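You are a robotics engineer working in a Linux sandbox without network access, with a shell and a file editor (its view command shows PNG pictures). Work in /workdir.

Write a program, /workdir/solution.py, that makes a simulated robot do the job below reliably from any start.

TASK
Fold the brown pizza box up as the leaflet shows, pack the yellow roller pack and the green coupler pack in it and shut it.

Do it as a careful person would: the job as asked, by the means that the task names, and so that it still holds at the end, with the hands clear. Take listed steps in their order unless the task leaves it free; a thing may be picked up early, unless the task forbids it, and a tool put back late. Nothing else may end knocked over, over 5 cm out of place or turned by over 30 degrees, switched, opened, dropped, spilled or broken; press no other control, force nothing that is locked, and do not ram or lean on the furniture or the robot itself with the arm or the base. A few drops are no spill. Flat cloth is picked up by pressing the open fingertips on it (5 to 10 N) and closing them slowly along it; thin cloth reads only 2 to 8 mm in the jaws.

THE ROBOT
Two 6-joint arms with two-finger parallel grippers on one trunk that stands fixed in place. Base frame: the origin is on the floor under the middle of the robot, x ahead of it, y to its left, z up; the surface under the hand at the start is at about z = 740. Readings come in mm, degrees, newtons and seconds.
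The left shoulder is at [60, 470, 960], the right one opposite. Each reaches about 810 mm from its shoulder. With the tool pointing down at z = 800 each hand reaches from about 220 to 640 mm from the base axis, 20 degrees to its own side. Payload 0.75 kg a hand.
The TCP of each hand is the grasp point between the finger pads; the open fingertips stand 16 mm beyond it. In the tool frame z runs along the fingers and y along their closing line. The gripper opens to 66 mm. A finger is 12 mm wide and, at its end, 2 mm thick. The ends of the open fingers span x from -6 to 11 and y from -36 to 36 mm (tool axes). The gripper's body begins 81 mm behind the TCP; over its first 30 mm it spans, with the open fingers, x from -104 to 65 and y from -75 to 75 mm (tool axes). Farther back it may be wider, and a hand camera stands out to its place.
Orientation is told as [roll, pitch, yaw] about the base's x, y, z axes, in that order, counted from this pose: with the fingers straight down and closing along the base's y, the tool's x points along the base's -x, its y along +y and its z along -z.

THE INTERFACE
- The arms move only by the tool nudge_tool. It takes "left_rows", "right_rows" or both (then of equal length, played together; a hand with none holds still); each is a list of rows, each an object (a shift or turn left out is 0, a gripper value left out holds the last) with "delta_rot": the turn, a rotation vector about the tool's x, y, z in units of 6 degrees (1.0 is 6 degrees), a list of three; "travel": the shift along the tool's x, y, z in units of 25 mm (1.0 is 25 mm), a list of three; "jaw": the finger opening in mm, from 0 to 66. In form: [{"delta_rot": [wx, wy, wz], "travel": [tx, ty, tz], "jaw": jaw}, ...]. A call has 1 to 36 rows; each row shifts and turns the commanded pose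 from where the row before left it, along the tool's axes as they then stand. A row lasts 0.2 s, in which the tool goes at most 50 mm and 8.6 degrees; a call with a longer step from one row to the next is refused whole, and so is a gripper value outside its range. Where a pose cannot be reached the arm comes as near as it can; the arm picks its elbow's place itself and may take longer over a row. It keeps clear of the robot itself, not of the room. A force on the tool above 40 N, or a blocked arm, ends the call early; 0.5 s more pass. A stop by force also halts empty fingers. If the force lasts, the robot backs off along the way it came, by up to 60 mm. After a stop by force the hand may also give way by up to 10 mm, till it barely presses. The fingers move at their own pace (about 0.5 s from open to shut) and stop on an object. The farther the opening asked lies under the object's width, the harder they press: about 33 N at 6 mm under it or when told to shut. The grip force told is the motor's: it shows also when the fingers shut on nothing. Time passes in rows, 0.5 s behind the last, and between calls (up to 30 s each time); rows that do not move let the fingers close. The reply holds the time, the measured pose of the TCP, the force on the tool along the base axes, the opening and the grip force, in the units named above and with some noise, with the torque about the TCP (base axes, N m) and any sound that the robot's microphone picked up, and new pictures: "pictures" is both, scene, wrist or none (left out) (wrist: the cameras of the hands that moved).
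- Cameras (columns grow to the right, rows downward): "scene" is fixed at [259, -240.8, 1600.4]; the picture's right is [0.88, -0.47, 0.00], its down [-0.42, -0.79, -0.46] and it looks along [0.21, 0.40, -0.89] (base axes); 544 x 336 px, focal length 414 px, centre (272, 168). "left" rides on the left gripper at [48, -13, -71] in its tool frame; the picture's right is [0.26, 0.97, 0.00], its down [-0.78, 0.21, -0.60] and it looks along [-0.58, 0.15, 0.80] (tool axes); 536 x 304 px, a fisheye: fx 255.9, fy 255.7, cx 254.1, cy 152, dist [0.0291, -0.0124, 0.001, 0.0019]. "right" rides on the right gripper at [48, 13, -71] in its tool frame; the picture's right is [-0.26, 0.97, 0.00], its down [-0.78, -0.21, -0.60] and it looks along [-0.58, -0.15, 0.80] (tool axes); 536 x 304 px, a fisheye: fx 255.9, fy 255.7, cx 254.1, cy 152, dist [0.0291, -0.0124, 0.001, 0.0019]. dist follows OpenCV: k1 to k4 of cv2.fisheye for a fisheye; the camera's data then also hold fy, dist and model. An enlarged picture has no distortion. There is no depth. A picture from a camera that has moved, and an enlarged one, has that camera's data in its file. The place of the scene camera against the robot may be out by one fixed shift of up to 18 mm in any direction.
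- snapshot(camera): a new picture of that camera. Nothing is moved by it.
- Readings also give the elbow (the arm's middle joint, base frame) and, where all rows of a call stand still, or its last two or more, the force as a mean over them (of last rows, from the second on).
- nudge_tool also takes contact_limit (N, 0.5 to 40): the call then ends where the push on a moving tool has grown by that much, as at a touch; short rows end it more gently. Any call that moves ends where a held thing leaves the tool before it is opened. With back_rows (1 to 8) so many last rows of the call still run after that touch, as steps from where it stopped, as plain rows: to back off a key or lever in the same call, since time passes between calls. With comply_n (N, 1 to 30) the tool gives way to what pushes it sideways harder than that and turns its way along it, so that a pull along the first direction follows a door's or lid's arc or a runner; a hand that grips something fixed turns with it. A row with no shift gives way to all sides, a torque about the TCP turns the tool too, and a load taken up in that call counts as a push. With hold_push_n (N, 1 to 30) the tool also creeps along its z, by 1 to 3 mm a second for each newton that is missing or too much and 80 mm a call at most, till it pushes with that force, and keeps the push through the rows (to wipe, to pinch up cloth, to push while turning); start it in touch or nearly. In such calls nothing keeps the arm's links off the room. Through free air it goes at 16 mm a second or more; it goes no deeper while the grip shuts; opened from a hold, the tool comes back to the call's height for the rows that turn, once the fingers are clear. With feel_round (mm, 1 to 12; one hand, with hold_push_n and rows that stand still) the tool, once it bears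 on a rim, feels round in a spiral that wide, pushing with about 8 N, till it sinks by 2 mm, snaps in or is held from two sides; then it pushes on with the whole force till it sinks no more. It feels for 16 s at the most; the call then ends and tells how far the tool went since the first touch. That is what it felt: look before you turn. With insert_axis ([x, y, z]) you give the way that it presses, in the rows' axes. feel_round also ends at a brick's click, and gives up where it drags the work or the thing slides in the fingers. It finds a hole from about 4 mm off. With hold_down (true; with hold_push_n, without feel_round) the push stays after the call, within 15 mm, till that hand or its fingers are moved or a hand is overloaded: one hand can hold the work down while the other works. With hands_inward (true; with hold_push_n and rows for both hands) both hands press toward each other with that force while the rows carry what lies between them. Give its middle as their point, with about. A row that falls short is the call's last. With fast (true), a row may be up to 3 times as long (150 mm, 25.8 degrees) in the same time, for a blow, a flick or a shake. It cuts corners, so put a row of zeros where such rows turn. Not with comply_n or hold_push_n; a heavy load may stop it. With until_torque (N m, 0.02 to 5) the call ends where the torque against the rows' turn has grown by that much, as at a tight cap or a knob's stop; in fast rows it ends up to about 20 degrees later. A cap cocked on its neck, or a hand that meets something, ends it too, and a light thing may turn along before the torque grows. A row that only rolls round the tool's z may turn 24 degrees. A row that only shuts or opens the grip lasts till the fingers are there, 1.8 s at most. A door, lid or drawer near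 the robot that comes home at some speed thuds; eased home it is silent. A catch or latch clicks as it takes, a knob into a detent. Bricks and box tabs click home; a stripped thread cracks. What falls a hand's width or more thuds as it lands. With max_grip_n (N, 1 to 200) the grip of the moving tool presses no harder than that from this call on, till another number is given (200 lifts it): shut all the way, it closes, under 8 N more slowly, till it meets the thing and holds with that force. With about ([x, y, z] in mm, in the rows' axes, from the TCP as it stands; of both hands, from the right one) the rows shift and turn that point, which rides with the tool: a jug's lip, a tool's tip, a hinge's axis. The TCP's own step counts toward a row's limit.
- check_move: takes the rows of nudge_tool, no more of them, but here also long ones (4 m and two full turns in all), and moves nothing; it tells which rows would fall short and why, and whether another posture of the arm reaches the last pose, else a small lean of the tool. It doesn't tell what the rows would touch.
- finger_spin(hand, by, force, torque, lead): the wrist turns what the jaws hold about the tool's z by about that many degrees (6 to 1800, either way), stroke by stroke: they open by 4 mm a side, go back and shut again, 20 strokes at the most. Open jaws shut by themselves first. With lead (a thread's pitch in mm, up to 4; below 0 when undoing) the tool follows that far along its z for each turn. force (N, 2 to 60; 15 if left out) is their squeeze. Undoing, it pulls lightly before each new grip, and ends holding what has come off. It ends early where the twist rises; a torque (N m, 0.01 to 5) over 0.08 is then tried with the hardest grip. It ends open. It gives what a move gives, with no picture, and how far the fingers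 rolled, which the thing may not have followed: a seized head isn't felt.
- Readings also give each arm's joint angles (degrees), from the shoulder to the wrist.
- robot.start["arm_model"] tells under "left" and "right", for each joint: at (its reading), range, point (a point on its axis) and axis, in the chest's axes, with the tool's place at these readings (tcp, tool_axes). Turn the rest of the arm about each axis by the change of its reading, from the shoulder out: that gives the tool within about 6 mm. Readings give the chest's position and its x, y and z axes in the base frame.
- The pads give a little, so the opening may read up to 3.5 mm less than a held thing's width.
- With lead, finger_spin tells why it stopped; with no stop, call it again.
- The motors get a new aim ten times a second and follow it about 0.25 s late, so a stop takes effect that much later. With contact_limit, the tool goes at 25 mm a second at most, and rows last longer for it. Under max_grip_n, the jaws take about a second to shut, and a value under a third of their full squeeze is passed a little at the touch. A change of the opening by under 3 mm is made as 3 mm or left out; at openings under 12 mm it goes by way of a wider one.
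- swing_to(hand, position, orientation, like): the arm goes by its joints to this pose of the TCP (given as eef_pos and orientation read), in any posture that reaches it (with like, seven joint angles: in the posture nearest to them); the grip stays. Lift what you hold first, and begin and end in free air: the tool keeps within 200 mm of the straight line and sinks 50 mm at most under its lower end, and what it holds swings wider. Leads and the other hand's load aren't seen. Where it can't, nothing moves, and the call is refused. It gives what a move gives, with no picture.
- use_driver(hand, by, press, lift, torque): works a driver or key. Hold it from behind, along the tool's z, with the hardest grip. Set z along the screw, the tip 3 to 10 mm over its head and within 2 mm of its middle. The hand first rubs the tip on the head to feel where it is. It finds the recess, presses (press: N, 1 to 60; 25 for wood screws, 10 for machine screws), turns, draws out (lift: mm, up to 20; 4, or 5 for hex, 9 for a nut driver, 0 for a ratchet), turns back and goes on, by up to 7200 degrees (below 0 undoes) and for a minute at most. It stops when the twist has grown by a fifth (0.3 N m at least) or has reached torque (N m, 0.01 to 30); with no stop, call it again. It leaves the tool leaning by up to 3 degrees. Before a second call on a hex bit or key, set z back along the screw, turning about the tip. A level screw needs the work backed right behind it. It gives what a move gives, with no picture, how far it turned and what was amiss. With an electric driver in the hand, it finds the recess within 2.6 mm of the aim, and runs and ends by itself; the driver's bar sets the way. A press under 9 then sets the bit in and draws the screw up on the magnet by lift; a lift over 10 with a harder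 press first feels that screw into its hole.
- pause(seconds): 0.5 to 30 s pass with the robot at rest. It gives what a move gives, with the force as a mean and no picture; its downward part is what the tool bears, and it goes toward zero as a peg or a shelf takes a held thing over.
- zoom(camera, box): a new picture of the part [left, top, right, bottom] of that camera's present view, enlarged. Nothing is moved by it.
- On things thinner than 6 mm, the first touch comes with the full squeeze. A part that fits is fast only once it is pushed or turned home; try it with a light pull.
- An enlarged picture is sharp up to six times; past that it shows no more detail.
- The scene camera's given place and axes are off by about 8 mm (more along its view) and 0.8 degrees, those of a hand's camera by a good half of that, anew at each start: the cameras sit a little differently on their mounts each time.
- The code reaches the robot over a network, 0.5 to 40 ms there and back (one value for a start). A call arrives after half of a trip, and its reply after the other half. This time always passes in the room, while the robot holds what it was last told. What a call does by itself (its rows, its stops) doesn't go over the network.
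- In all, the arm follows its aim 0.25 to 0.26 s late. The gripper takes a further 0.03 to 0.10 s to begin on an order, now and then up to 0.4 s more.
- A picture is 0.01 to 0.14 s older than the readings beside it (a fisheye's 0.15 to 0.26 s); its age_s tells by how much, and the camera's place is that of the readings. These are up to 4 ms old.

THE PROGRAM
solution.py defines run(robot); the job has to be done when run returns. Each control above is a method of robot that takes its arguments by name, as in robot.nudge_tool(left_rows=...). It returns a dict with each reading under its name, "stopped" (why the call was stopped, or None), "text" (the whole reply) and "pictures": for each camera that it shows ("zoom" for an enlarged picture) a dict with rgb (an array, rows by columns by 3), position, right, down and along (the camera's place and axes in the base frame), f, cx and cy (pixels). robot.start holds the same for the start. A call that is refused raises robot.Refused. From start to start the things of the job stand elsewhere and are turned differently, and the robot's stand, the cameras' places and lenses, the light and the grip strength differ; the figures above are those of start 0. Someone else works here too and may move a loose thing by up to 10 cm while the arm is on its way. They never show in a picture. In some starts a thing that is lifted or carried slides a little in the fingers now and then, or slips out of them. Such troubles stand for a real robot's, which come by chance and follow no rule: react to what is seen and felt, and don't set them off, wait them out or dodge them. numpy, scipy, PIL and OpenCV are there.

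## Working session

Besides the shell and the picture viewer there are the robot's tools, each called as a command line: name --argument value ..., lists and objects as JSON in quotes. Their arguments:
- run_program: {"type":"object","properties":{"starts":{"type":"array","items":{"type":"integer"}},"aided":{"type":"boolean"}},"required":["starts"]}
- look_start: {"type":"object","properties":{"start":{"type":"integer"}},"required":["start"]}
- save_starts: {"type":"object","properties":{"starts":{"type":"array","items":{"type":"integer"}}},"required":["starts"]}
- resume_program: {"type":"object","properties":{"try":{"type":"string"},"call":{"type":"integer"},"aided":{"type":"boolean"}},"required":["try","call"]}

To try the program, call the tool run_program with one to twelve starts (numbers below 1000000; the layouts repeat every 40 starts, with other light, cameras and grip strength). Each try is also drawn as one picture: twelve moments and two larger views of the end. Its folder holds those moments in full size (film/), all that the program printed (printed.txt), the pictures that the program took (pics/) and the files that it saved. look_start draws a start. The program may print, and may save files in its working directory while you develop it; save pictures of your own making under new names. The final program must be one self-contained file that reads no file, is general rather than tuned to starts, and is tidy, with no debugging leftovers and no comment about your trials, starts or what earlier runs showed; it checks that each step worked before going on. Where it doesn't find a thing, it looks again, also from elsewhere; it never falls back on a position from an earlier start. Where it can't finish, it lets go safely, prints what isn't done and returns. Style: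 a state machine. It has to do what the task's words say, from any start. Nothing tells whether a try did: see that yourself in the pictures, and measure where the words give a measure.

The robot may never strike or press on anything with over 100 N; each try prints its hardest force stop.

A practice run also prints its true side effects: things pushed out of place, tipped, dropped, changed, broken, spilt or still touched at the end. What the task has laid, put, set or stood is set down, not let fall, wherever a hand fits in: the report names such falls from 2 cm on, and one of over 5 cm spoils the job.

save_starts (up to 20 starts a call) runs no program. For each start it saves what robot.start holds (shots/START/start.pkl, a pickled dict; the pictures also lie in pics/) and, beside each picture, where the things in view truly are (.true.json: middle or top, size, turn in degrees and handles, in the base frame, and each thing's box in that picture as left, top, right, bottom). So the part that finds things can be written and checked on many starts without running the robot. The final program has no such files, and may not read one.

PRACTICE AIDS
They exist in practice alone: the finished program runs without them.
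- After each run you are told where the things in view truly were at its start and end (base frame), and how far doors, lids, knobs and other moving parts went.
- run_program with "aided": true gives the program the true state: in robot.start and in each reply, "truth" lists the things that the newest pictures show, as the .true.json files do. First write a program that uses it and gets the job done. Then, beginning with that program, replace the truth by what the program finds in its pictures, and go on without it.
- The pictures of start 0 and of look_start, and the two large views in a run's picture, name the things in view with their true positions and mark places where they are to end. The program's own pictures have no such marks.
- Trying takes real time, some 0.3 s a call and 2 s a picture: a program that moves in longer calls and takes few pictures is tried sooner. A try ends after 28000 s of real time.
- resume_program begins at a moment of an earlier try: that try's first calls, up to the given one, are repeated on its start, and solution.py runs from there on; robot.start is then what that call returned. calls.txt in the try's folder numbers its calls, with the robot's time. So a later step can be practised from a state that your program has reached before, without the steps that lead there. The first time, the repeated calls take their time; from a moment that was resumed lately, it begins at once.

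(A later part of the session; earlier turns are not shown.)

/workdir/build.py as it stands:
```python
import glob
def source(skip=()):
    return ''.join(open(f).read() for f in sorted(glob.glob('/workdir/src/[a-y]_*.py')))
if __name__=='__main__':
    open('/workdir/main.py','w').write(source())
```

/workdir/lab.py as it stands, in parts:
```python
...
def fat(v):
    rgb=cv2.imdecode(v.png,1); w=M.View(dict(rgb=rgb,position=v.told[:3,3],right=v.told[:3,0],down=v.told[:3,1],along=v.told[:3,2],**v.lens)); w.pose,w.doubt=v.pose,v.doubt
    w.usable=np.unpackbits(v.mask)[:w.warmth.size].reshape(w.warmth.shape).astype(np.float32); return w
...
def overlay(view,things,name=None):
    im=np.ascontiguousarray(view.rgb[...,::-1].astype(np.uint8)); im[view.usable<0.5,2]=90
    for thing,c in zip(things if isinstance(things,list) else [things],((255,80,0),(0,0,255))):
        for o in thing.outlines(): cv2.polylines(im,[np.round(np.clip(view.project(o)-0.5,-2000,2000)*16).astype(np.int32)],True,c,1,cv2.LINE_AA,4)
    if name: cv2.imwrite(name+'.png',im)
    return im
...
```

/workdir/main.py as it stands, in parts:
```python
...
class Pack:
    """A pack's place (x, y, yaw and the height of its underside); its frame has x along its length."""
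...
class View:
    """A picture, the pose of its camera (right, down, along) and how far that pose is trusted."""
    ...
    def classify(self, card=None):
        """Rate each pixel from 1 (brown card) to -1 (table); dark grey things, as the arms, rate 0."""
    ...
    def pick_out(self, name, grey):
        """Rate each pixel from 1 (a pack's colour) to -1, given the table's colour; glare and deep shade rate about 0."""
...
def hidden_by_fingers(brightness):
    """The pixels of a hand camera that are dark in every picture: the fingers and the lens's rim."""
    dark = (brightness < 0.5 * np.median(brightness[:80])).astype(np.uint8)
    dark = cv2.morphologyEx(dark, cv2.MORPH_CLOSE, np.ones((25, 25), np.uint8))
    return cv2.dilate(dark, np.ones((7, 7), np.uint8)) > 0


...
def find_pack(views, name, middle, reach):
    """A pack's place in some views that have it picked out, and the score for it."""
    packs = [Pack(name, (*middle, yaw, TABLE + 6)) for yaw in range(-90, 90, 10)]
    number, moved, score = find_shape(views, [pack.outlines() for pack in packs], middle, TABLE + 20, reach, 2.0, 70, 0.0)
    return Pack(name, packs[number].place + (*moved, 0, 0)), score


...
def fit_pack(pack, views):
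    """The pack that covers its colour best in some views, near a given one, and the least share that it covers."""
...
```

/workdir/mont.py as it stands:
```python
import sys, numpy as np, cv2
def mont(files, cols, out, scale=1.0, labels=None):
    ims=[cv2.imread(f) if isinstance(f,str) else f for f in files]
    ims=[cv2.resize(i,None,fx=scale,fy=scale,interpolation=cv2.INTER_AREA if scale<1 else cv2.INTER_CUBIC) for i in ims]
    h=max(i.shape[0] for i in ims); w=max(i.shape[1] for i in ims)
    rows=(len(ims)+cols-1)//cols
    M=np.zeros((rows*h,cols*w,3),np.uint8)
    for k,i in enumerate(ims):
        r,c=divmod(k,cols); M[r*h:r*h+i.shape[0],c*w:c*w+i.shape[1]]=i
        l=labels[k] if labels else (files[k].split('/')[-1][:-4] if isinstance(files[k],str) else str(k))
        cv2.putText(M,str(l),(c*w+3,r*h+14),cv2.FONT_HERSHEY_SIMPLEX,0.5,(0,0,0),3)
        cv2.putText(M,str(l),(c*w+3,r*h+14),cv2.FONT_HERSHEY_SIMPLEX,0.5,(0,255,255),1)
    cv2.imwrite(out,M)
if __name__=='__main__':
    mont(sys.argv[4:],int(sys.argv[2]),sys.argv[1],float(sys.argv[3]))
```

```bash
cd /workdir; cat src/h_plan.py; sed -n 222,266p src/d_see.py
```

```text
# ---------------------------------------------------------------- planning

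def frames_of(places):
    x, y, yaw = np.reshape(places, (-1, 3)).T
    frames = np.tile(shift(z=TABLE), (len(x), 1, 1))
    frames[:, :2] = np.moveaxis([[cos(yaw), -sin(yaw), 0 * x, x], [sin(yaw), cos(yaw), 0 * x, y]], -1, 0)
    return frames


class Planner:
    """Chooses where the box is to lie for a step, which hand works and how, and how the other hand holds the box."""

    COARSE = block(np.arange(270, 501, 12), np.arange(0, 271, 18), np.arange(-36, 37, 9))
    FINE = block(np.arange(270, 501, 6), np.arange(-27, 271, 9), np.arange(-45, 46, 4.5))

    def __init__(self, arms, room):
        self.arms, self.room = arms, room

    def other(self, arm):
        return self.arms[arm is self.arms[0]]

    def rate_move(self, arm, move, frames):
        """The cost of a move for an arm, with the box in each of some frames."""
        costs = arm.strain(frames[:, None] @ move.poses) + move.cost
        able = np.flatnonzero(np.isfinite(costs))
        if len(able):
            costs += move.crowding
        if len(able) and np.isfinite(move.crowding):
            costs[able] += self.room.crowding(carried(frames[able], move.points[move.points[:, 2] < 280]))
            if len(move.footing):
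                costs[~self.room.at(self.room.table, carried(frames, move.footing)).all(axis=1)] = np.inf
        return np.max([costs] + [self.rate_move(arm, later, frames) for later in move.later], axis=0)

    def rate(self, arm, moves, frames):
        return np.array([self.rate_move(arm, move, frames) for move in moves]).reshape(len(moves), len(frames)).T

    @staticmethod
    def pairing(work, hold, side):
        """The cost of a move and a hold together; side is 1 if the left hand works."""
        pose, gap, _ = hold.keys[-1]
        wrists = work.poses[:, :3, 3] - HAND * work.poses[:, :3, 2]
        crossing = (side * (wrists - apply(pose, -HAND * Z))[:, 1]).min()
        if crossing < 20:
            return np.inf
        points = apply(invert(pose), np.vstack([work.points] + [
            shape.cloud[np.isin(FACE_OWNER, work.touches)][::3] for _, _, shape in work.checks[2:]]))
        apart = min(from_body(points).min(), from_fingers(points, gap).min())
        lever = abs(np.cross(work.pushes[0] - hold.spot, work.pushes[1])[2]) if work.pushes else 0.0
        return max(0, 35 - apart) + max(0, 120 - crossing) / 8 + lever / 8 if apart > 12 and lever < 125 else np.inf

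    def places(self, box, grid):
        """Where the box may be taken in a straight line, cheapest first, and the cost of taking it there."""
        def hits(places, margin):
            parts = np.array_split(np.reshape(places, (-1, 3)), 20)
            return np.concatenate([self.room.hits(carried(frames_of(part), outline), margin) for part in parts])

        outline = box.folded({name: max(0, box[name]) for name in CREASES}).skeleton
        places = grid[self.room.at(self.room.table, carried(frames_of(grid), FINE_OUTLINES[0][::3])).all(axis=1)]
        places, shares = places[hits(places, 0) == 0], np.linspace(0.1, 0.9, 9)
        for share in shares:
            places = places[hits(box.place + share * (places - box.place), 0) <= hits(box.place, 0)]
        grazing = np.mean([hits(box.place + share * (places - box.place), 5) > 0 for share in shares], axis=0)
        costs = (10 + np.linalg.norm((places - box.place) * (1, 1, 3), axis=1) / 20 + abs(places[:, 2]) / 12 + 20 * grazing
                 + np.minimum(self.room.crowding(carried(frames_of(places), box.skeleton[::2])), 50) / 2)
        order = np.argsort(costs)
        return np.vstack([box.place, places[order]]), np.r_[abs(box["yaw"]) / 12, costs[order]]

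    def plan(self, box, works, holds, patience=0.0, arms=None):
        """The best place (None for the present one), arm, move and hold; patience favours the present place."""
        best, pairs = (np.inf,), {}
        for grid in (self.COARSE, self.FINE):
            places, detours = self.places(box, grid)
            detours[1:] += patience + 200 * (self.room.snag is not None)
            for chunk, arm in product(np.split(np.arange(len(places)), range(1, len(places), 200)), arms or self.arms):
                if len(chunk) and detours[chunk[0]] < best[0]:
                    best = self.improve(best, arm, works, holds, places[chunk], detours[chunk], pairs)
            if best[0] < 65:
                break
        note("plan", box, best)
        if not np.isfinite(best[0]):
            raise Failure("the hands cannot reach it")
        return (None if np.allclose(best[1], box.place) else best[1], *best[2:])

    def improve(self, best, arm, works, holds, places, detours, pairs):
        """The better of a plan and the best one for an arm at some places."""
        frames = frames_of(places)
        work_costs = self.rate(arm, works, frames) + detours[:, None]
        hopeful = work_costs.min(axis=1) < best[0]
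        if not hopeful.any():
            return best
        hold_costs = self.rate(self.other(arm), holds, frames[hopeful]) if holds else np.zeros((hopeful.sum(), 1))
        totals = work_costs[hopeful, :, None] + hold_costs[:, None, :]
        bounds = totals.min(axis=0)
        for w, h in zip(*np.unravel_index(np.argsort(bounds, axis=None), bounds.shape)):
            if bounds[w, h] >= best[0]:
                break
            if (arm, w, h) not in pairs:
                pairs[arm, w, h] = self.pairing(works[w], holds[h], -arm.side) if holds else 0.0
            if bounds[w, h] + pairs[arm, w, h] < best[0]:
                place = places[hopeful][totals[:, w, h].argmin()]
                best = (bounds[w, h] + pairs[arm, w, h], place, arm, works[w], holds[h] if holds else None)
        return best

    def shifting(self, box, place):
        """How to take the box to a place, or part of the way: the arm, its grip or prop, and the places on the way."""
        moves = [move for side, _ in SIDES if box[side + " wall"] > 65 for move in Carry.wall(box, side)]
        for candidates, share in product((moves, Prop.on_floor(box)), (1, 0.7, 0.45)):
            places = box.place + np.outer(np.linspace(0, share, 4), place - box.place)
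            frames = frames_of(places)
            costs = np.array([self.rate(arm, candidates, frames).max(axis=0) for arm in self.arms])
            if candidates is not moves:
                heading = frames[0, :3, :3].T @ unit((frames[-1] - frames[0])[:3, 3])
                costs += [np.linalg.norm(prop.spot) / 30 + 6 * abs(heading @ prop.poses[1, :3, 1]) for prop in candidates]
            if np.isfinite(costs).any():
                a, k = np.unravel_index(costs.argmin(), costs.shape)
                return self.arms[a], candidates[k], places
        raise Failure("the box cannot be taken to where the hands reach it")

    def fetching(self, box, pack):
        """The arm that takes a pack best, and the ways to set it down that go with its possible grips."""
        picks = [Fetch.pick(box, pack, *choice) for choice in product((0, -12, 12, -24, 24, -34, 34), (-1, 1))]
        costs, arm = min(((self.rate(arm, picks, frames_of([box.place]))[0], arm) for arm in self.arms),
                         key=lambda item: item[0].min())
        puts = []
        for pick, cost in zip(picks, costs):
            for put in Fetch.puts(box, pack, *pick.choice):
                put.cost += cost
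                puts.append(put)
        return arm, puts

    def clearance(self, arm, box, path, gap):
        """How near a hand comes to the box, the other arm and the room along a path of joint angles."""
        other, limbs = self.other(arm), self.other(arm).limbs()[:30]
        things = np.vstack([apply(box.frame(), box.cloud[box.cloud[:, 2] > 6]), apply(other.goal(), hand_points(other.jaw))])
        least = np.inf
        for pose in map(arm.forward, path):
            points, hand = apply(invert(pose), things), apply(pose, hand_points(gap))
            least = min(least, from_body(points).min(), from_fingers(points, gap).min(),
                        from_body(apply(invert(pose), limbs[:, :3])).min() - 35)
            if self.room.hits(hand[hand[:, 2] > TABLE + 32], 5) or hand[:, 2].min() < TABLE + 5:
                least = min(least, 0.0)
        return least

    def route(self, arm, box, pose, gap):
        """The lowest way for a hand to a pose that keeps clear of everything."""
        end, rest = arm.inverse(pose), arm.inverse(arm.rest)
        if not np.isfinite(end).all():
            raise Failure(f"the {arm.name} hand cannot reach far enough")
        widest, tried = max(gap, arm.jaw), []
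        wanted = min(25.0, self.clearance(arm, box, [arm.aim, end], widest) - 2)
        for stops, height in product(([end], [rest, end]), (100, 160, 230, 300)):
            path = [q for a, b in zip([arm.aim, *stops], stops) for q in arm.route(a, b, height)]
            if np.isfinite(path).all():
                tried.append((self.clearance(arm, box, path, widest), path))
                if tried[-1][0] >= wanted:
                    break
        if not tried:
            raise Failure(f"the {arm.name} hand finds no way")
        note("route", arm, wanted, tried)
        return max(tried, key=lambda item: item[0])[1]

        mount = least_squares(lambda v: np.r_[misses(v) / 0.3, v[:3] / 8, v[3:] / 0.4], mount, loss="cauchy").x
    return mount, misses


def hidden_by_fingers(brightness):
    """The pixels of a hand camera that are dark in every picture: the fingers and the lens's rim."""
    dark = (brightness < 0.5 * np.median(brightness[:80])).astype(np.uint8)
    dark = cv2.morphologyEx(dark, cv2.MORPH_CLOSE, np.ones((25, 25), np.uint8))
    return cv2.dilate(dark, np.ones((7, 7), np.uint8)) > 0


def find_shape(views, shapes, middle, height, reach, cell, size, least=-1.0):
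    """The best of some shapes, each a list of outlines around a middle, over all shifts up to some size.

    Returns its number, its shift and a score, to which each view gives up to 1; evidence counts down to least.
    """
    span = np.arange(-reach - size * cell / 2, reach + size * cell / 2 + 1, cell)
    plane = np.stack([*np.meshgrid(middle[0] + span, middle[1] + span), np.full((len(span),) * 2, height)], axis=-1)
    seen, best = [np.maximum(sample(view.evidence, view.project(plane)), least) for view in views], (-np.inf,)
    for number, outlines in enumerate(shapes):
        scores = 0
        for view, evidence in zip(views, seen):
            eye, shape = view.pose[:3, 3], np.zeros((size, size), np.uint8)
            for outline in outlines:
                shadow = eye + (outline - eye) * (height - eye[2]) / (outline[:, 2:] - eye[2])
                cv2.fillPoly(shape, [np.round((shadow[:, :2] - middle) / cell + size / 2).astype(np.int32)], 1)
            template = np.float32(3.0 * shape - 2.0 * cv2.dilate(shape, np.ones((9, 9), np.uint8)))
            scores = scores + cv2.matchTemplate(evidence, template, cv2.TM_CCORR) / max(1.0, abs(template).sum())
        _, score, _, cells = cv2.minMaxLoc(scores)
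        best = max(best, (score, number, cells))
    return best[1], cell * np.array(best[2]) - reach, best[0]


def find_box(views, box, reach, turns):
    """The box's place in some views, from its shape, and the score for it."""
    for view in views:
        view.classify(view.draw(box.outlines()) if reach < 200 else None)
    yaws = box["yaw"] + np.arange(-turns, turns + 0.1, 2)
    shapes = [box.placed(*box.place[:2], yaw).outlines() for yaw in yaws]
    number, moved, score = find_shape(views, shapes, box.place[:2], TABLE + CARD, reach, 5.0, 170)
    return box.placed(*box.place[:2] + moved, yaws[number]), score


def find_pack(views, name, middle, reach):
```

```bash
cd /workdir; grep -n "def fit_pack" -A32 src/*.py | cut -d- -f3-; grep -n "def from_hand" -A14 src/e_sight.py; grep -n "def overview" -A14 src/e_sight.py; grep -n "greys" src/*.py; sed -n 1,30p t41.py; cat runs/095_start64/pics/846_right.json; grep -n -B6 -A8 "out of reach" runs/093_start26/log.txt | cut -c1-200
```

```text
src/e_sight.py:225:def fit_pack(pack, views):
    """The pack that covers its colour best in some views, near a given one, and the least share that it covers."""
    def shapes(change):
        return Pack(pack.name, pack.place + change).outlines()

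    fits = []
    for height in TABLE + np.array([0, 4, 9, 14, 20, 26]):
        rays = [pack.frame()[:3, 3] - view.pose[:3, 3] for view in views]
        start = (height - pack.place[3]) * np.insert(np.mean([ray / ray[2] for ray in rays], axis=0), 2, 0)
        change = start + descend(lambda v: sum(view.overlap(shapes(start + v)) for view in views), np.array([2.5, 2.5, 3, 0]))
        fits.append((sum(view.overlap(shapes(change)) for view in views), change.tolist()))
    change = np.array(max(fits)[1])
    share = min(view.overlap(shapes(change)) / max(1.0, np.sum(view.draw(shapes(change)) * view.usable)) for view in views)
    return Pack(pack.name, pack.place + change), share
88:    def from_hand(self, arm):
89-        view = View(self.link.call("snapshot", camera=arm.name)["pictures"][arm.name], arm.blind, doubt=(1.2, 0.3))
90-        view.pose = arm.eye(arm.pose())
91-        return view
92-
93-    def viewpoints(self, arm, box, count):
94-        """Tool poses over the blank that show much of its rim and differ as much as can be in the joints."""
95-        lens = self.lenses[arm.name]
96-        height, width = lens.warmth.shape
97-        rim = box.rim(apply(box.frame(), 500 * Z))[0]
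98-        rim = rim[np.isinf(box.first_hit(apply(box.frame(), 5000 * Z), rim + 5 * box.rim(Z)[1]))]
99-        random, found = np.random.default_rng(0), []
100-        for _ in range(2500):
101-            point = apply(box.frame(), random.uniform((-110, -270, 60), (50, 280, 130)))
102-            toward = np.arctan2(*(arm.shoulder - point)[1::-1]) / RAD
69:    def overview(self):
70-        return self.placed(View(self.link.call("snapshot", camera="scene")["pictures"]["scene"]), "scene")
71-
72-    def close_up(self, name, points, margin=15):
73-        """An enlarged picture that holds these points, from the scene camera or from a hand at rest."""
74-        lens = self.lenses[name]
75-        told = {arm.name: arm.reading() @ arm.camera for arm in self.arms}.get(name, lens.told)
76-        pixels = lens.project(points, self.correction(name) @ told)
77-        size = np.array(lens.warmth.shape[::-1], float)
78-        low, high = np.clip([pixels.min(axis=0) - margin, pixels.max(axis=0) + margin], 0, size)
79-        span = size * np.clip(((high - low) / size).max(), 1 / 6, 1 if name == "scene" else 0.75)
80-        corner = np.clip((low + high - span) / 2, 0, size - span)
81-        reply = self.link.call("zoom", camera=name, box=[*corner.tolist(), *(corner + span).tolist()])
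82-        view = self.placed(View(reply["pictures"]["zoom"], doubt=(0.3, 0.02) if name == "scene" else (0.6, 0.1)), name)
83-        if name in self.backdrops:
src/e_sight.py:23:        self.greys = {}                                         # the table's colour in each camera
src/e_sight.py:192:            self.fixes[name], self.greys[name] = camera @ invert(view.pose) @ self.fixes[name], view.grey
src/i_hands.py:300:        view.pick_out(name, self.sight.greys[arm.name if arm else "scene"])
"""silhouette against edge estimates of creases"""
from lab import *
def both(d):
    views=[fat(v) for v in d['views']]; b,o=Box(d['before']),Box(d['outcome']); guesses=[o,b]
    est=Box(d['est']); guesses+=[x.placed(*est.place) for x in guesses]
    sp={"x":3.,"y":3.,"yaw":1.5,**(dict.fromkeys(("back","lid"),2.0) if b.slope()>15 else {}),**dict.fromkeys(d['creases'],9.)}; spreads=np.array([sp.get(n,0.) for n in Box.NAMES])
    def score(box,change):
        outlines=Box(box.values+change).outlines(); return sum(v.overlap(outlines) for v in views)-12*np.sum((change/np.maximum(spreads,1e-9))**2)
    for v in views: v.classify(v.draw(guesses[0].outlines()))
    fits=[(g,descend(lambda ch: score(g,ch),spreads)) for g in guesses[2:]]
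    g,c=max(fits,key=lambda f:score(*f)); x,_,fit=refine(g,spreads,views,np.r_[c,np.zeros(6*len(views))],(7,5,3,2))
    x2,_,_=refine(Box(g.values+c),spreads/3,views,np.zeros(len(c)+6*len(views)),(3,2))
    return Box(g.values+c),Box(g.values+x[:len(c)]),Box(g.values+c+x2[:len(c)])
R=[]
for f in sorted(glob.glob('runs/093_start*/look_*.pkl')):
    d=pickle.load(open(f,'rb'))
    if d['outcome'] is None or not d['creases'] or any(k in d['creases'] for k in ('back','lid')): continue
    s,r,r2=both(d); t=Box(d['true'])
    for k in d['creases']: R.append((f[9:-4],k,Box(d['before'])[k],Box(d['outcome'])[k],t[k],s[k],r[k],r2[k]))
pickle.dump(R,open('t41b.pkl','wb'))
{"position": [425.7, -127.2, 907.8], "right": [0.7112, -0.7028, 0.0184], "down": [-0.5753, -0.5669, 0.5896], "along": [-0.4039, -0.4299, -0.8075], "f": 255.9, "cx": 254.1, "cy": 152.0, "fy": 255.7, "dist": [0.0291, -0.0124, 0.001, 0.0019], "model": "fisheye", "age_s": 0.165}63-== 300 fold_ear FFE t 519 574
64-plan 33.3 [378.  54. -36.] right Carry FFE tip[ 114 -108   34] z[  0   0 -10] y[-10  -2   0] crowd 0.0 hold  tip[-40  85   4] z[  0   0 -10] y[ 0 10  0]
65-shift left Carry NW tip[-95 -30  30] z[  1   0 -10] y[10  0  1] [424.4  88.5   0.4] -> [378.  54. -36.]
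66-  303 look [424.3  88.5   0.5] err [-1.9 -1.9 -0.4] fit 253 
67-     308 gripped l e [ 0 -2  1] g 1.9 F 7
68-     311 shifted l e [ 2 -3  3] g 2.3 F 19
69:  ! 313 nudge_tool left hand out of reach, approached as far as the arm can: row 1 (row 1: the arm can't take that pose from this posture; short by 0.0 mm and 4.0 degrees)
70-  319 look [384.6  57.8 -33. ] err [-0.4 -2.6 -0.3] fit 390 
71-plan 14.0 [384.6  57.8 -33. ] right Carry FFE tip[ 114 -108   34] z[  0   0 -10] y[-10  -2   0] crowd 0.0 hold  tip[-40  85   4] z[  0   0 -10] y[ 0 10  0]
72-  322 look [383.8  58.3 -32.8] err [-1.2 -2.1 -0.1] fit 253 
73-     325 pressed l e [0 1 0] g 65.7 F 26 0.8 F [ 1.5 -1.3 26.1] K [ 2.6 -0.8 15.5] sag [-3.7  3.3 11.4]
74-  327 look [384.1  57.  -32.8] err [-1.9 -2.6 -0.1] fit 219 
75-     331 gripped r e [0 1 0] g 1.9 F 15 held [ 0.2 -0.  -0. ] 0.1
76-     333 dwelt r e [-1  0  2] g 1.9 F 6 held [ 0.1  0.  -0. ] 0.2
77-  346 look [383.4  58.9 -32.9] err [-1.7 -1.8 -0.1] fit 400 FFE=82±0.7 | FFE=85
```

```bash
cd /workdir; cat > t44.py <<'E'
from lab import *
import json
def load(run,n):
    d=json.load(open(f'runs/{run}/pics/{n}.json')); d['rgb']=cv2.imread(f'runs/{run}/pics/{n}.png')[...,::-1]; return d
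run='095_start64'
pics=[f.split('/')[-1][:-4] for f in sorted(glob.glob(f'runs/{run}/pics/*_right.png'))]
br=np.max([View(load(run,p)).brightness for p in pics[:12]],axis=0); blind=hidden_by_fingers(br)
v0=View(load(run,pics[3]),blind); v0.classify(); grey=v0.grey; print(grey)
ims=[]
for n in ('843','846','858','861','863'):
    v=View(load(run,n+'_right'),blind); v.pick_out('yellow roller pack',grey)
    found,score=find_pack([v],'yellow roller pack',np.array([388.,-183]),120)
    fits=[fit_pack(g,[v]) for g in (found,Pack(found.name,found.place+(0,0,90,0)))]
    print(n,found.place,round(score,2),[(f.place,round(s,2)) for f,s in fits])
    ims+= [overlay(v,[fits[0][0],fits[1][0]]), cv2.cvtColor(np.uint8((v.evidence+1)*127),cv2.COLOR_GRAY2BGR)]
from mont import mont
mont(ims,4,'view/m2.png',0.75)
E
python3 t44.py
```

```text
[150. 157. 159.]
843 [ 386. -179.   70.  746.] 0.26 [(array([ 384.9, -179.4,   62.2,  740. ]), np.float32(0.6)), (array([ 373.1, -181.7,  151. ,  740. ]), np.float32(0.32))]
846 [ 382. -169.    0.  746.] 0.16 [(array([ 383.4, -168.7,    0. ,  740. ]), np.float32(0.03)), (array([ 387.9, -181.1,   78.8,  740. ]), np.float32(0.04))]
858 [ 386. -179.   70.  746.] 0.26 [(array([ 383.3, -179.2,   59.2,  740. ]), np.float32(0.61)), (array([ 373.4, -185.4,  149.2,  740. ]), np.float32(0.31))]
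861 [ 392. -181.  -90.  746.] 0.18 [(array([ 396.7, -186. ,  -81.5,  740. ]), np.float32(0.17)), (array([ 383.9, -175. ,   -6. ,  740. ]), np.float32(0.05))]
863 [ 384. -179.    0.  746.] 0.23 [(array([ 384.2, -177.2,    3.6,  740. ]), np.float32(0.47)), (array([ 387.2, -180.7,   77.4,  740. ]), np.float32(0.47))]
```

View /workdir/view/m2.png

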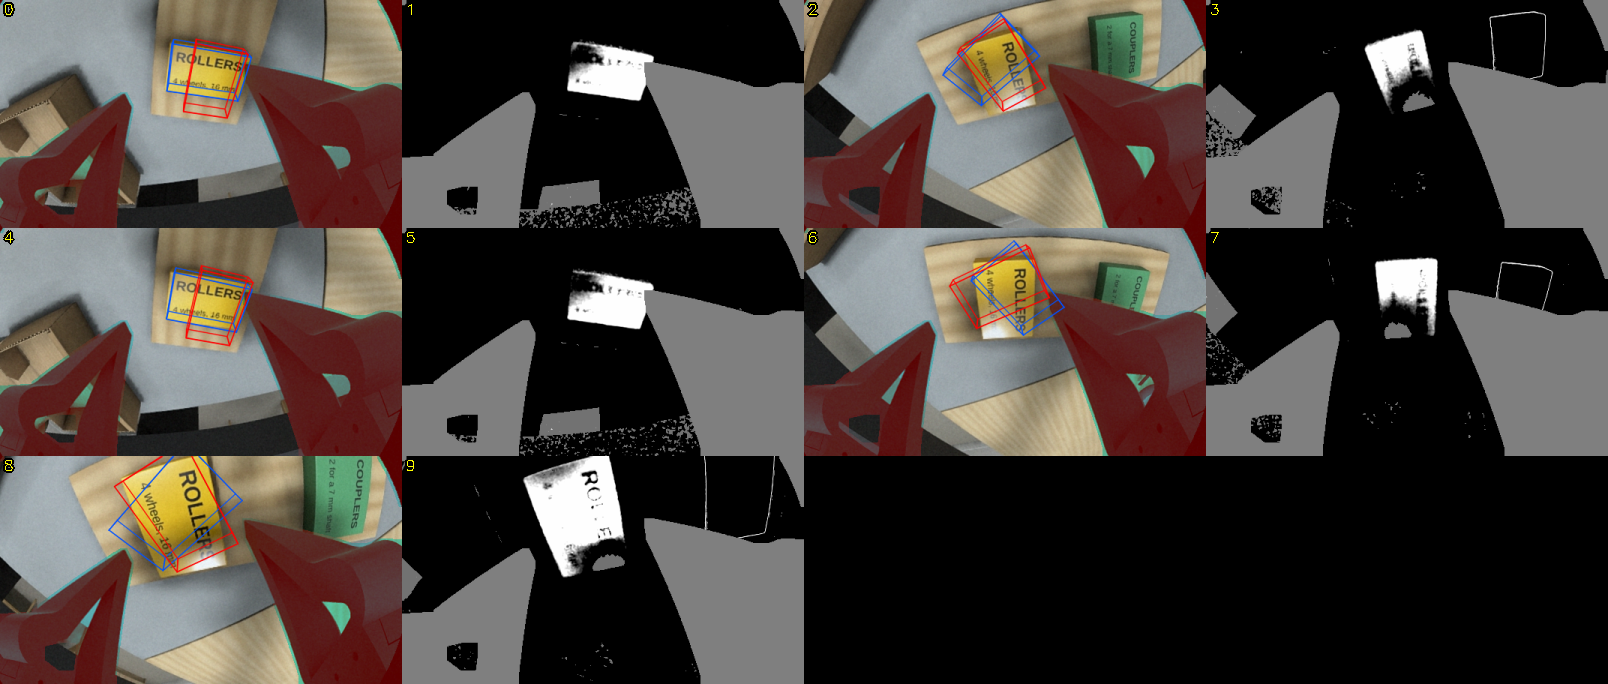

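```bash
cd /workdir; ls runs/*/inspect_*.pkl | wc -l; ls runs/*/search_*.pkl | wc -l; ls runs/*/inspect_*.pkl | cut -d/ -f2 | cut -d_ -f1 | sort | uniq -c | tr '\n' ' '; grep -l "inspect_" t*.py; python3 - <<'E'
import cv2,numpy as np
im=cv2.imread('/workdir/runs/095_start64/pics/861_right.png')[...,::-1]
for y in range(44,160,8): print(y,im[y,262].tolist(),im[y,200].tolist())
E
```

```text
130
74
      3 071       6 072       6 073      22 079      24 091      69 093 44 [223, 196, 88] [192, 175, 134]
52 [225, 201, 66] [192, 172, 132]
60 [218, 190, 51] [203, 184, 146]
68 [215, 183, 45] [192, 178, 139]
76 [204, 171, 45] [165, 144, 108]
84 [192, 159, 49] [162, 143, 108]
92 [179, 150, 59] [166, 152, 123]
100 [173, 149, 75] [150, 135, 102]
108 [177, 154, 91] [144, 129, 93]
116 [196, 172, 118] [160, 147, 114]
124 [210, 191, 151] [164, 148, 116]
132 [225, 220, 197] [155, 135, 101]
140 [227, 234, 235] [169, 151, 116]
148 [118, 110, 93] [189, 175, 141]
156 [112, 122, 125] [145, 150, 155]
```

```bash
cd /workdir; cat > t45.py <<'E'
from lab import *
import json
def pick_out(self,name,grey,r):
    rgb = cv2.GaussianBlur(self.rgb, (0, 0), 0.8)
    colour = rgb / (grey + np.clip((rgb[..., 1:2] - 235) / 20, 0, 1) * (grey.mean() - grey))
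    red, green, blue = np.moveaxis(colour / (colour.max(axis=2, keepdims=True) + 0.02), 2, 0)
    if name.startswith("yellow"):
        rating = np.minimum((2 * green - red - blue - 0.24) / 0.06, (red - 0.85 * green) / 0.05)
    else:
        rating = (green - np.maximum(red, blue) - 0.11) / 0.06
    glare = ((colour[..., 1] > 1.17) | (rgb[..., 1] > 248)) & (green > 0.9 * red)
    if r==-1:
        pale=np.minimum(np.minimum(red,green),blue)>0.85
        core=cv2.morphologyEx(np.uint8(glare&pale),cv2.MORPH_OPEN,np.ones((5,5),np.uint8))
        glare|=cv2.distanceTransform(1-core,cv2.DIST_L2,3)<25
    elif r: glare = cv2.distanceTransform(np.uint8(~glare),cv2.DIST_L2,3)<r
    self.evidence = np.float32(np.clip(rating, np.where(glare | (colour.max(axis=2) < 0.2), -0.1, -1), 1) * self.usable)
def load(run,n):
    d=json.load(open(f'runs/{run}/pics/{n}.json')); d['rgb']=cv2.imread(f'runs/{run}/pics/{n}.png')[...,::-1]; return d
def insp(v,pack):
    found=find_pack([v],pack.name,pack.place[:2],120)[0]
    fits=[fit_pack(g,[v]) for g in (pack,found,Pack(pack.name,found.place+(0,0,90,0)))]
    return fits[np.argmax([s for _,s in fits]+np.array([.05,0,0]))]
def err(p,t): e=p.place-t; e[2]=(e[2]+90)%180-90; return e
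RS=(0,20,-1)
cases=[]
for f in sorted(glob.glob('runs/09*/inspect_*.pkl')+glob.glob('runs/079*/inspect_*.pkl')):
    d=pickle.load(open(f,'rb')); t=d['true']
    if not t: continue
    v=fat(d['views'][0]); arm='right'
    cases.append((f[5:-4],v,d['name'],d['greys'],np.r_[t['centre'][:2],t['yaw'],t['foot_top_z'][0]]))
run='095_start64'
pics=[f.split('/')[-1][:-4] for f in sorted(glob.glob(f'runs/{run}/pics/*_right.png'))]
blind=hidden_by_fingers(np.max([View(load(run,p)).brightness for p in pics[:12]],axis=0))
for n in ('843','846','861','863'): cases.append((n,View(load(run,n+'_right'),blind),'yellow roller pack',{'right':np.array([150,157,159.])},np.array([388,-183,-115,748.])))
E=[]
for n,v,name,greys,t in cases:
    row=[]
    for r in RS:
        pick_out(v,name,greys['right'],r); p,s=insp(v,Pack(name,t+(3,-3,6,-2))); row.append(np.r_[err(p,t),s])
    E.append(row); row=np.array(row)
    if abs(row[:,:2]).max()>5 or abs(row[:,2]).max()>6 or abs(row[:,3]).max()>7 or row[:,4].min()<.4: print(n,name[0],*[f"{r[:4]} {r[4]:.2f} |" for r in row])
E=np.array(E); print(len(E)); print(np.sqrt((E**2).mean(0)))
E
python3 t45.py
```

```text
079_start0/inspect_0973 g [-0.2  0.8  0.   0. ] 0.51 | [ -6.9  -7.4 -87.8  -5. ] 0.57 | [ 0.   0.8 -0.3  0. ] 0.51 |
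079_start0/inspect_0983 g [-0.5  0.6 -0.9  0. ] 0.54 | [ -5.4  -9.3 -84.3  -9. ] 0.66 | [ -5.6  -7.5 -87.8  -9. ] 0.59 |
079_start1/inspect_0856 y [-3.8  5.3  0.  -9. ] 0.34 | [-3.8  0.9  0.6 -5. ] 0.38 | [-4.   0.4  0.3 -5. ] 0.38 |
079_start1/inspect_0868 y [-3.6  3.3  0.  -9. ] 0.43 | [-3.4 -0.6  2.4 -5. ] 0.45 | [-3.6  2.8  0.  -9. ] 0.48 |
079_start1/inspect_0880 y [-1.9  2.8 -1.2 -9. ] 0.42 | [-1.9  2.5  0.6 -9. ] 0.47 | [-2.5  0.2  0.3 -5. ] 0.45 |
079_start1/inspect_0892 y [-3.9  4.9  0.6 -9. ] 0.40 | [-4.  -0.3  1.2 -5. ] 0.44 | [-4.2  0.2  0.  -5. ] 0.44 |
079_start1/inspect_0904 y [-3.2  2.5 -0.6 -9. ] 0.39 | [-2.9  2.3  1.2 -9. ] 0.44 | [-3.2  2.3  0.  -9. ] 0.43 |
079_start1/inspect_0916 y [-3.7  2.5 -1.2 -9. ] 0.35 | [-3.2  2.3  0.6 -9. ] 0.40 | [-3.5  2.5  0.2 -9. ] 0.41 |
079_start1/inspect_0928 y [-4.   4.8  0.  -9. ] 0.34 | [-3.8  2.3  0.9 -9. ] 0.40 | [-3.8  2.3  0.9 -9. ] 0.40 |
091_start14/inspect_0835 y [ 5.3  3.6  1.5 -5. ] 0.47 | [ 5.1  3.3  0.6 -5. ] 0.52 | [ 5.1  3.3  0.6 -5. ] 0.52 |
091_start14/inspect_0852 y [ 3.6  2.1  3.6 -3. ] 0.35 | [ 3.6  2.1  3.6 -3. ] 0.35 | [ 3.6  2.1  3.6 -3. ] 0.35 |
091_start3/inspect_0708 y [ 8.3  7.1  1.2 -9. ] 0.40 | [ 7.6  4.7 -0.3 -5. ] 0.45 | [ 7.6  4.7 -0.3 -5. ] 0.44 |
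091_start3/inspect_0710 y [ 5.4  1.5 -0.3  0. ] 0.69 | [ 5.4  1.5 -0.3  0. ] 0.75 | [ 5.4  1.5 -0.3  0. ] 0.74 |
091_start3/inspect_0736 g [ 6.7  1.6 -0.3  0. ] 0.85 | [6.2 1.9 0.  0. ] 0.87 | [ 6.5  0.9 -0.6  0. ] 0.86 |
091_start3/inspect_0738 g [5.8 0.5 0.  0. ] 0.88 | [5.3 1.  0.3 0. ] 0.88 | [5.8 0.5 0.  0. ] 0.88 |
091_start9/inspect_0803 y [ 6.5 -2.  -0.6 -5. ] 0.95 | [ 6.5 -2.  -0.6 -5. ] 0.95 | [ 6.5 -2.  -0.6 -5. ] 0.95 |
091_start9/inspect_0807 y [ 2.6 -5.1  0.3  0. ] 0.77 | [ 2.6 -5.1  0.3  0. ] 0.77 | [ 2.6 -5.1  0.3  0. ] 0.77 |
093_start18/inspect_0769 y [-2.   1.3  1.8 -9. ] 0.70 | [-2.8 -0.7  0.6 -5. ] 0.69 | [-2.6 -0.9  0.3 -5. ] 0.69 |
093_start22/inspect_0962 y [ 0.3  5.7  0.6 -9. ] 0.63 | [-0.2  3.6  0.3 -5. ] 0.62 | [ 0.3  5.7  0.6 -9. ] 0.65 |
093_start29/inspect_1230 y [7.1 2.4 0.  0. ] 0.87 | [7.6 2.4 0.6 0. ] 0.87 | [7.1 2.4 0.  0. ] 0.87 |
093_start29/inspect_1233 y [ 5.6  1.6 -0.3  0. ] 0.89 | [5.6 2.1 0.3 0. ] 0.89 | [ 5.6  1.6 -0.3  0. ] 0.89 |
093_start29/inspect_1259 g [ 9.6  2.4 -0.3 -5. ] 0.99 | [7.4 3.1 0.  0. ] 0.95 | [ 9.6  2.4 -0.3 -5. ] 0.99 |
093_start29/inspect_1261 g [8.5 3.6 0.9 0. ] 0.97 | [8.2 3.6 0.6 0. ] 0.97 | [8.1 3.3 0.6 0. ] 0.97 |
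093_start29/inspect_1263 g [6.7 1.6 0.  0. ] 0.98 | [6.5 1.1 0.9 0. ] 0.97 | [6.7 1.6 0.  0. ] 0.98 |
093_start35/inspect_0800 y [-6.2 -0.2 -0.6 -5. ] 0.89 | [-6.8  0.1 -1.2 -5. ] 0.89 | [-6.2 -0.2 -0.6 -5. ] 0.89 |
093_start39/inspect_0776 y [-5.1  0.2  0.6 -3. ] 0.80 | [-5.1  0.2  0.6 -3. ] 0.80 | [-5.1  0.2  0.6 -3. ] 0.80 |
093_start5/inspect_0872 y [ 4.9  6.4 -1.5 -9. ] 0.33 | [ 4.4  4.7 -1.5 -5. ] 0.43 | [ 4.7  5.9 -0.8 -9. ] 0.43 |
093_start5/inspect_0876 y [ 3.2  1.2  1.2 -5. ] 0.31 | [ 2.1 -3.2 -0.3  0. ] 0.38 | [ 3.2  1.2  1.2 -5. ] 0.31 |
843 y [-5.5  1.8 -4.8 -8. ] 0.62 | [-5.5  1.8 -4.8 -8. ] 0.62 | [-5.5  1.8 -4.8 -8. ] 0.62 |
846 y [-6.4 -2.7 -3.  -8. ] 0.18 | [-5.2 -3.  -2.1 -4. ] 0.37 | [-4.7 -3.  -1.2 -4. ] 0.37 |
861 y [-4.6 -4.4 -0.3 -8. ] 0.26 | [-5.5 -4.1 -2.5 -4. ] 0.40 | [-5.5 -4.1 -2.5 -4. ] 0.41 |
119
[[ 3.5  2.4  1.1  4.2  0.8]
 [ 3.5  2.4 11.2  3.5  0.8]
 [ 3.5  2.3  8.1  3.8  0.8]]
```

```bash
cd /workdir; sed -n '1,/^E=\[\]/p' t45.py > t46.py; cat >> t46.py <<'E'
ims=[]
for n,v,name,greys,t in cases:
    if n in ('079_start0/inspect_0973','079_start0/inspect_0983','093_start5/inspect_0876','846'):
        for r in (0,-1):
            pick_out(v,name,greys['right'],r); p,s=insp(v,Pack(name,t+(3,-3,6,-2)))
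            if r==0: ims.append(overlay(v,[Pack(name,t),p]))
            ims.append(overlay(type('V',(),dict(rgb=cv2.cvtColor(np.uint8((v.evidence+1)*127),cv2.COLOR_GRAY2BGR),usable=v.usable*0+1,project=staticmethod(v.project)))(),[Pack(name,t),p]))
from mont import mont
mont(ims,3,'view/m2.png',0.8)
E
python3 t46.py
```

```text
(no output)
```

View /workdir/view/m2.png

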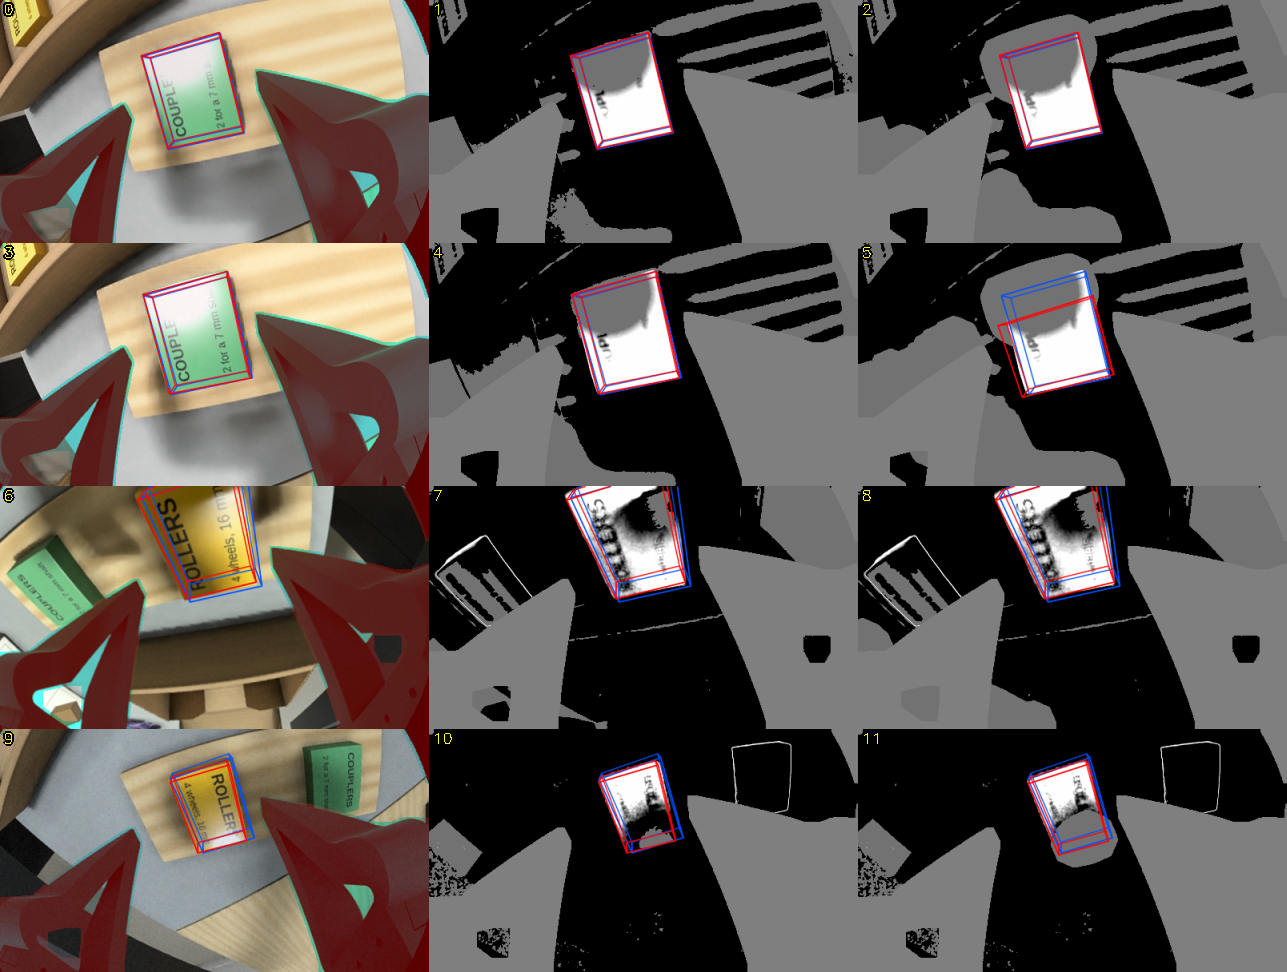

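```bash
cd /workdir; python3 - <<'E'
s=open('t45.py').read()
a=s.index("    if r==-1:"); b=s.index("def load(")
s=s[:a]+'''    floor=np.where(glare | (colour.max(axis=2) < 0.2), -0.1, -1)
    if r:
        blobs = cv2.morphologyEx(np.uint8(rating > (0.5 if r<3 else 0)), cv2.MORPH_OPEN, np.ones((3, 3), np.uint8))
        for blob in cv2.findContours(blobs, cv2.RETR_EXTERNAL, cv2.CHAIN_APPROX_SIMPLE)[0]:
            cv2.fillConvexPoly(floor, cv2.convexHull(blob), 1.0 if r==1 else 0.5)
    self.evidence = np.float32(np.clip(rating, floor, 1) * self.usable)
'''+s[b:]
s=s.replace("RS=(0,20,-1)","RS=(0,1,2,3)")
open('t45.py','w').write(s)
E
python3 t45.py
```

```text
079_start1/inspect_0856 y [-3.8  5.3  0.  -9. ] 0.34 | [-3.   4.5 -1.2 -9. ] 0.51 | [-3.   4.5 -1.2 -9. ] 0.43 | [-3.   3.8 -1.2 -9. ] 0.53 |
079_start1/inspect_0868 y [-3.6  3.3  0.  -9. ] 0.43 | [-3.4  3.3  0.  -9. ] 0.60 | [-3.6  3.3  0.  -9. ] 0.51 | [-2.9  3.3  0.  -9. ] 0.60 |
079_start1/inspect_0880 y [-1.9  2.8 -1.2 -9. ] 0.42 | [-1.9  2.8  0.3 -9. ] 0.57 | [-1.9  2.5  0.  -9. ] 0.50 | [-1.4  2.8  0.6 -9. ] 0.60 |
079_start1/inspect_0892 y [-3.9  4.9  0.6 -9. ] 0.40 | [-3.4  3.  -0.9 -9. ] 0.56 | [-3.6  4.   0.3 -9. ] 0.49 | [-3.4  3.5 -1.2 -9. ] 0.58 |
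079_start1/inspect_0904 y [-3.2  2.5 -0.6 -9. ] 0.39 | [-2.9  2.5  0.6 -9. ] 0.52 | [-3.2  2.5 -0.6 -9. ] 0.45 | [-3.2  2.5 -0.6 -9. ] 0.55 |
079_start1/inspect_0916 y [-3.7  2.5 -1.2 -9. ] 0.35 | [-3.5  3.3 -1.2 -9. ] 0.51 | [-3.5  3.6  0.  -9. ] 0.43 | [-3.5  2.5  0.9 -9. ] 0.54 |
079_start1/inspect_0928 y [-4.   4.8  0.  -9. ] 0.34 | [-3.3  3.3 -0.6 -9. ] 0.50 | [-3.3  3.1 -0.6 -9. ] 0.42 | [-3.3  3.6 -1.2 -9. ] 0.54 |
091_start14/inspect_0835 y [ 5.3  3.6  1.5 -5. ] 0.47 | [ 5.3  3.6  0.6 -5. ] 0.85 | [ 5.3  3.6  0.6 -5. ] 0.66 | [ 5.3  3.6  0.6 -5. ] 0.72 |
091_start14/inspect_0852 y [ 3.6  2.1  3.6 -3. ] 0.35 | [ 3.6  1.9  3.6 -3. ] 0.71 | [ 3.6  2.1  3.6 -3. ] 0.52 | [ 3.6  1.9  3.6 -3. ] 0.57 |
091_start3/inspect_0708 y [ 8.3  7.1  1.2 -9. ] 0.40 | [ 7.6  5.5  0.  -5. ] 0.69 | [ 8.3  7.4 -0.2 -9. ] 0.57 | [ 7.6  5.5  0.  -5. ] 0.58 |
091_start3/inspect_0710 y [ 5.4  1.5 -0.3  0. ] 0.69 | [5.4 1.2 0.6 0. ] 0.93 | [ 5.4  1.5 -0.3  0. ] 0.83 | [ 5.4  1.5 -0.3  0. ] 0.84 |
091_start3/inspect_0736 g [ 6.7  1.6 -0.3  0. ] 0.85 | [ 6.7  1.6 -0.8  0. ] 0.96 | [ 6.7  1.6 -0.3  0. ] 0.91 | [ 6.7  1.6 -0.3  0. ] 0.91 |
091_start3/inspect_0738 g [5.8 0.5 0.  0. ] 0.88 | [5.8 0.8 0.  0. ] 0.97 | [5.8 0.8 0.  0. ] 0.92 | [5.8 0.8 0.  0. ] 0.92 |
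091_start9/inspect_0803 y [ 6.5 -2.  -0.6 -5. ] 0.95 | [ 6.5 -1.5  0.  -5. ] 0.99 | [ 6.5 -1.5  0.  -5. ] 0.95 | [ 6.7 -1.9 -0.6 -5. ] 0.95 |
091_start9/inspect_0807 y [ 2.6 -5.1  0.3  0. ] 0.77 | [ 3.1 -5.1  1.2  0. ] 0.90 | [ 2.6 -5.1  0.3  0. ] 0.83 | [ 3.1 -5.4  0.   0. ] 0.87 |
093_start18/inspect_0769 y [-2.   1.3  1.8 -9. ] 0.70 | [-2.8 -0.2  1.8 -5. ] 0.83 | [-2.   1.3  1.8 -9. ] 0.76 | [-2.6 -0.2  1.8 -5. ] 0.76 |
093_start22/inspect_0962 y [ 0.3  5.7  0.6 -9. ] 0.63 | [-0.2  4.4  0.9 -5. ] 0.78 | [ 0.3  5.7  0.6 -9. ] 0.69 | [ 0.1  4.1  1.2 -5. ] 0.71 |
093_start29/inspect_1230 y [7.1 2.4 0.  0. ] 0.87 | [7.1 2.6 1.2 0. ] 0.97 | [7.1 2.6 0.9 0. ] 0.91 | [7.1 2.6 1.2 0. ] 0.92 |
093_start29/inspect_1233 y [ 5.6  1.6 -0.3  0. ] 0.89 | [5.4 1.6 0.  0. ] 0.99 | [5.4 1.6 0.  0. ] 0.93 | [5.6 2.1 0.3 0. ] 0.93 |
093_start29/inspect_1259 g [ 9.6  2.4 -0.3 -5. ] 0.99 | [7.2 2.9 0.6 0. ] 0.95 | [ 6.9  2.9 -0.9  0. ] 0.95 | [ 6.9  2.9 -0.9  0. ] 0.95 |
093_start29/inspect_1261 g [8.5 3.6 0.9 0. ] 0.97 | [8.2 3.1 0.9 0. ] 0.98 | [8.2 3.8 1.2 0. ] 0.98 | [8.5 3.1 0.3 0. ] 0.98 |
093_start29/inspect_1263 g [6.7 1.6 0.  0. ] 0.98 | [6.7 1.3 0.6 0. ] 0.99 | [6.5 1.1 0.9 0. ] 0.98 | [ 6.7  1.3 -0.6  0. ] 0.98 |
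093_start35/inspect_0800 y [-6.2 -0.2 -0.6 -5. ] 0.89 | [-6.  -0.2 -0.9 -5. ] 0.97 | [-5.5  0.1  0.  -5. ] 0.90 | [-6.8  0.1 -1.2 -5. ] 0.92 |
093_start39/inspect_0776 y [-5.1  0.2  0.6 -3. ] 0.80 | [-5.1  0.2  0.6 -3. ] 0.90 | [-5.1  0.2  0.6 -3. ] 0.83 | [-5.1  0.5  1.8 -3. ] 0.84 |
093_start5/inspect_0872 y [ 4.9  6.4 -1.5 -9. ] 0.33 | [ 5.4  5.9 -2.4 -9. ] 0.58 | [ 4.9  5.4 -1.2 -9. ] 0.43 | [ 5.4  6.1  0.  -9. ] 0.53 |
093_start5/inspect_0876 y [ 3.2  1.2  1.2 -5. ] 0.31 | [ 3.2  1.2  1.2 -5. ] 0.54 | [ 3.2  1.2  1.2 -5. ] 0.42 | [ 3.2  1.2  1.2 -5. ] 0.69 |
843 y [-5.5  1.8 -4.8 -8. ] 0.62 | [-5.5  1.8 -4.8 -8. ] 0.75 | [-5.5  1.8 -4.8 -8. ] 0.68 | [-5.5  1.8 -4.8 -8. ] 0.74 |
846 y [-6.4 -2.7 -3.  -8. ] 0.18 | [-6.4 -2.7 -3.  -8. ] 0.34 | [-6.4 -2.7 -3.  -8. ] 0.26 | [-6.  -2.2 -3.  -8. ] 0.33 |
861 y [-4.6 -4.4 -0.3 -8. ] 0.26 | [-5.1 -4.2 -2.4 -8. ] 0.47 | [-4.6 -4.4 -0.3 -8. ] 0.38 | [-5.1 -4.2 -2.4 -8. ] 0.49 |
119
[[3.5 2.4 1.1 4.2 0.8]
 [3.5 2.3 1.1 3.7 0.9]
 [3.5 2.3 1.  4.1 0.8]
 [3.5 2.3 1.  3.7 0.8]]
```

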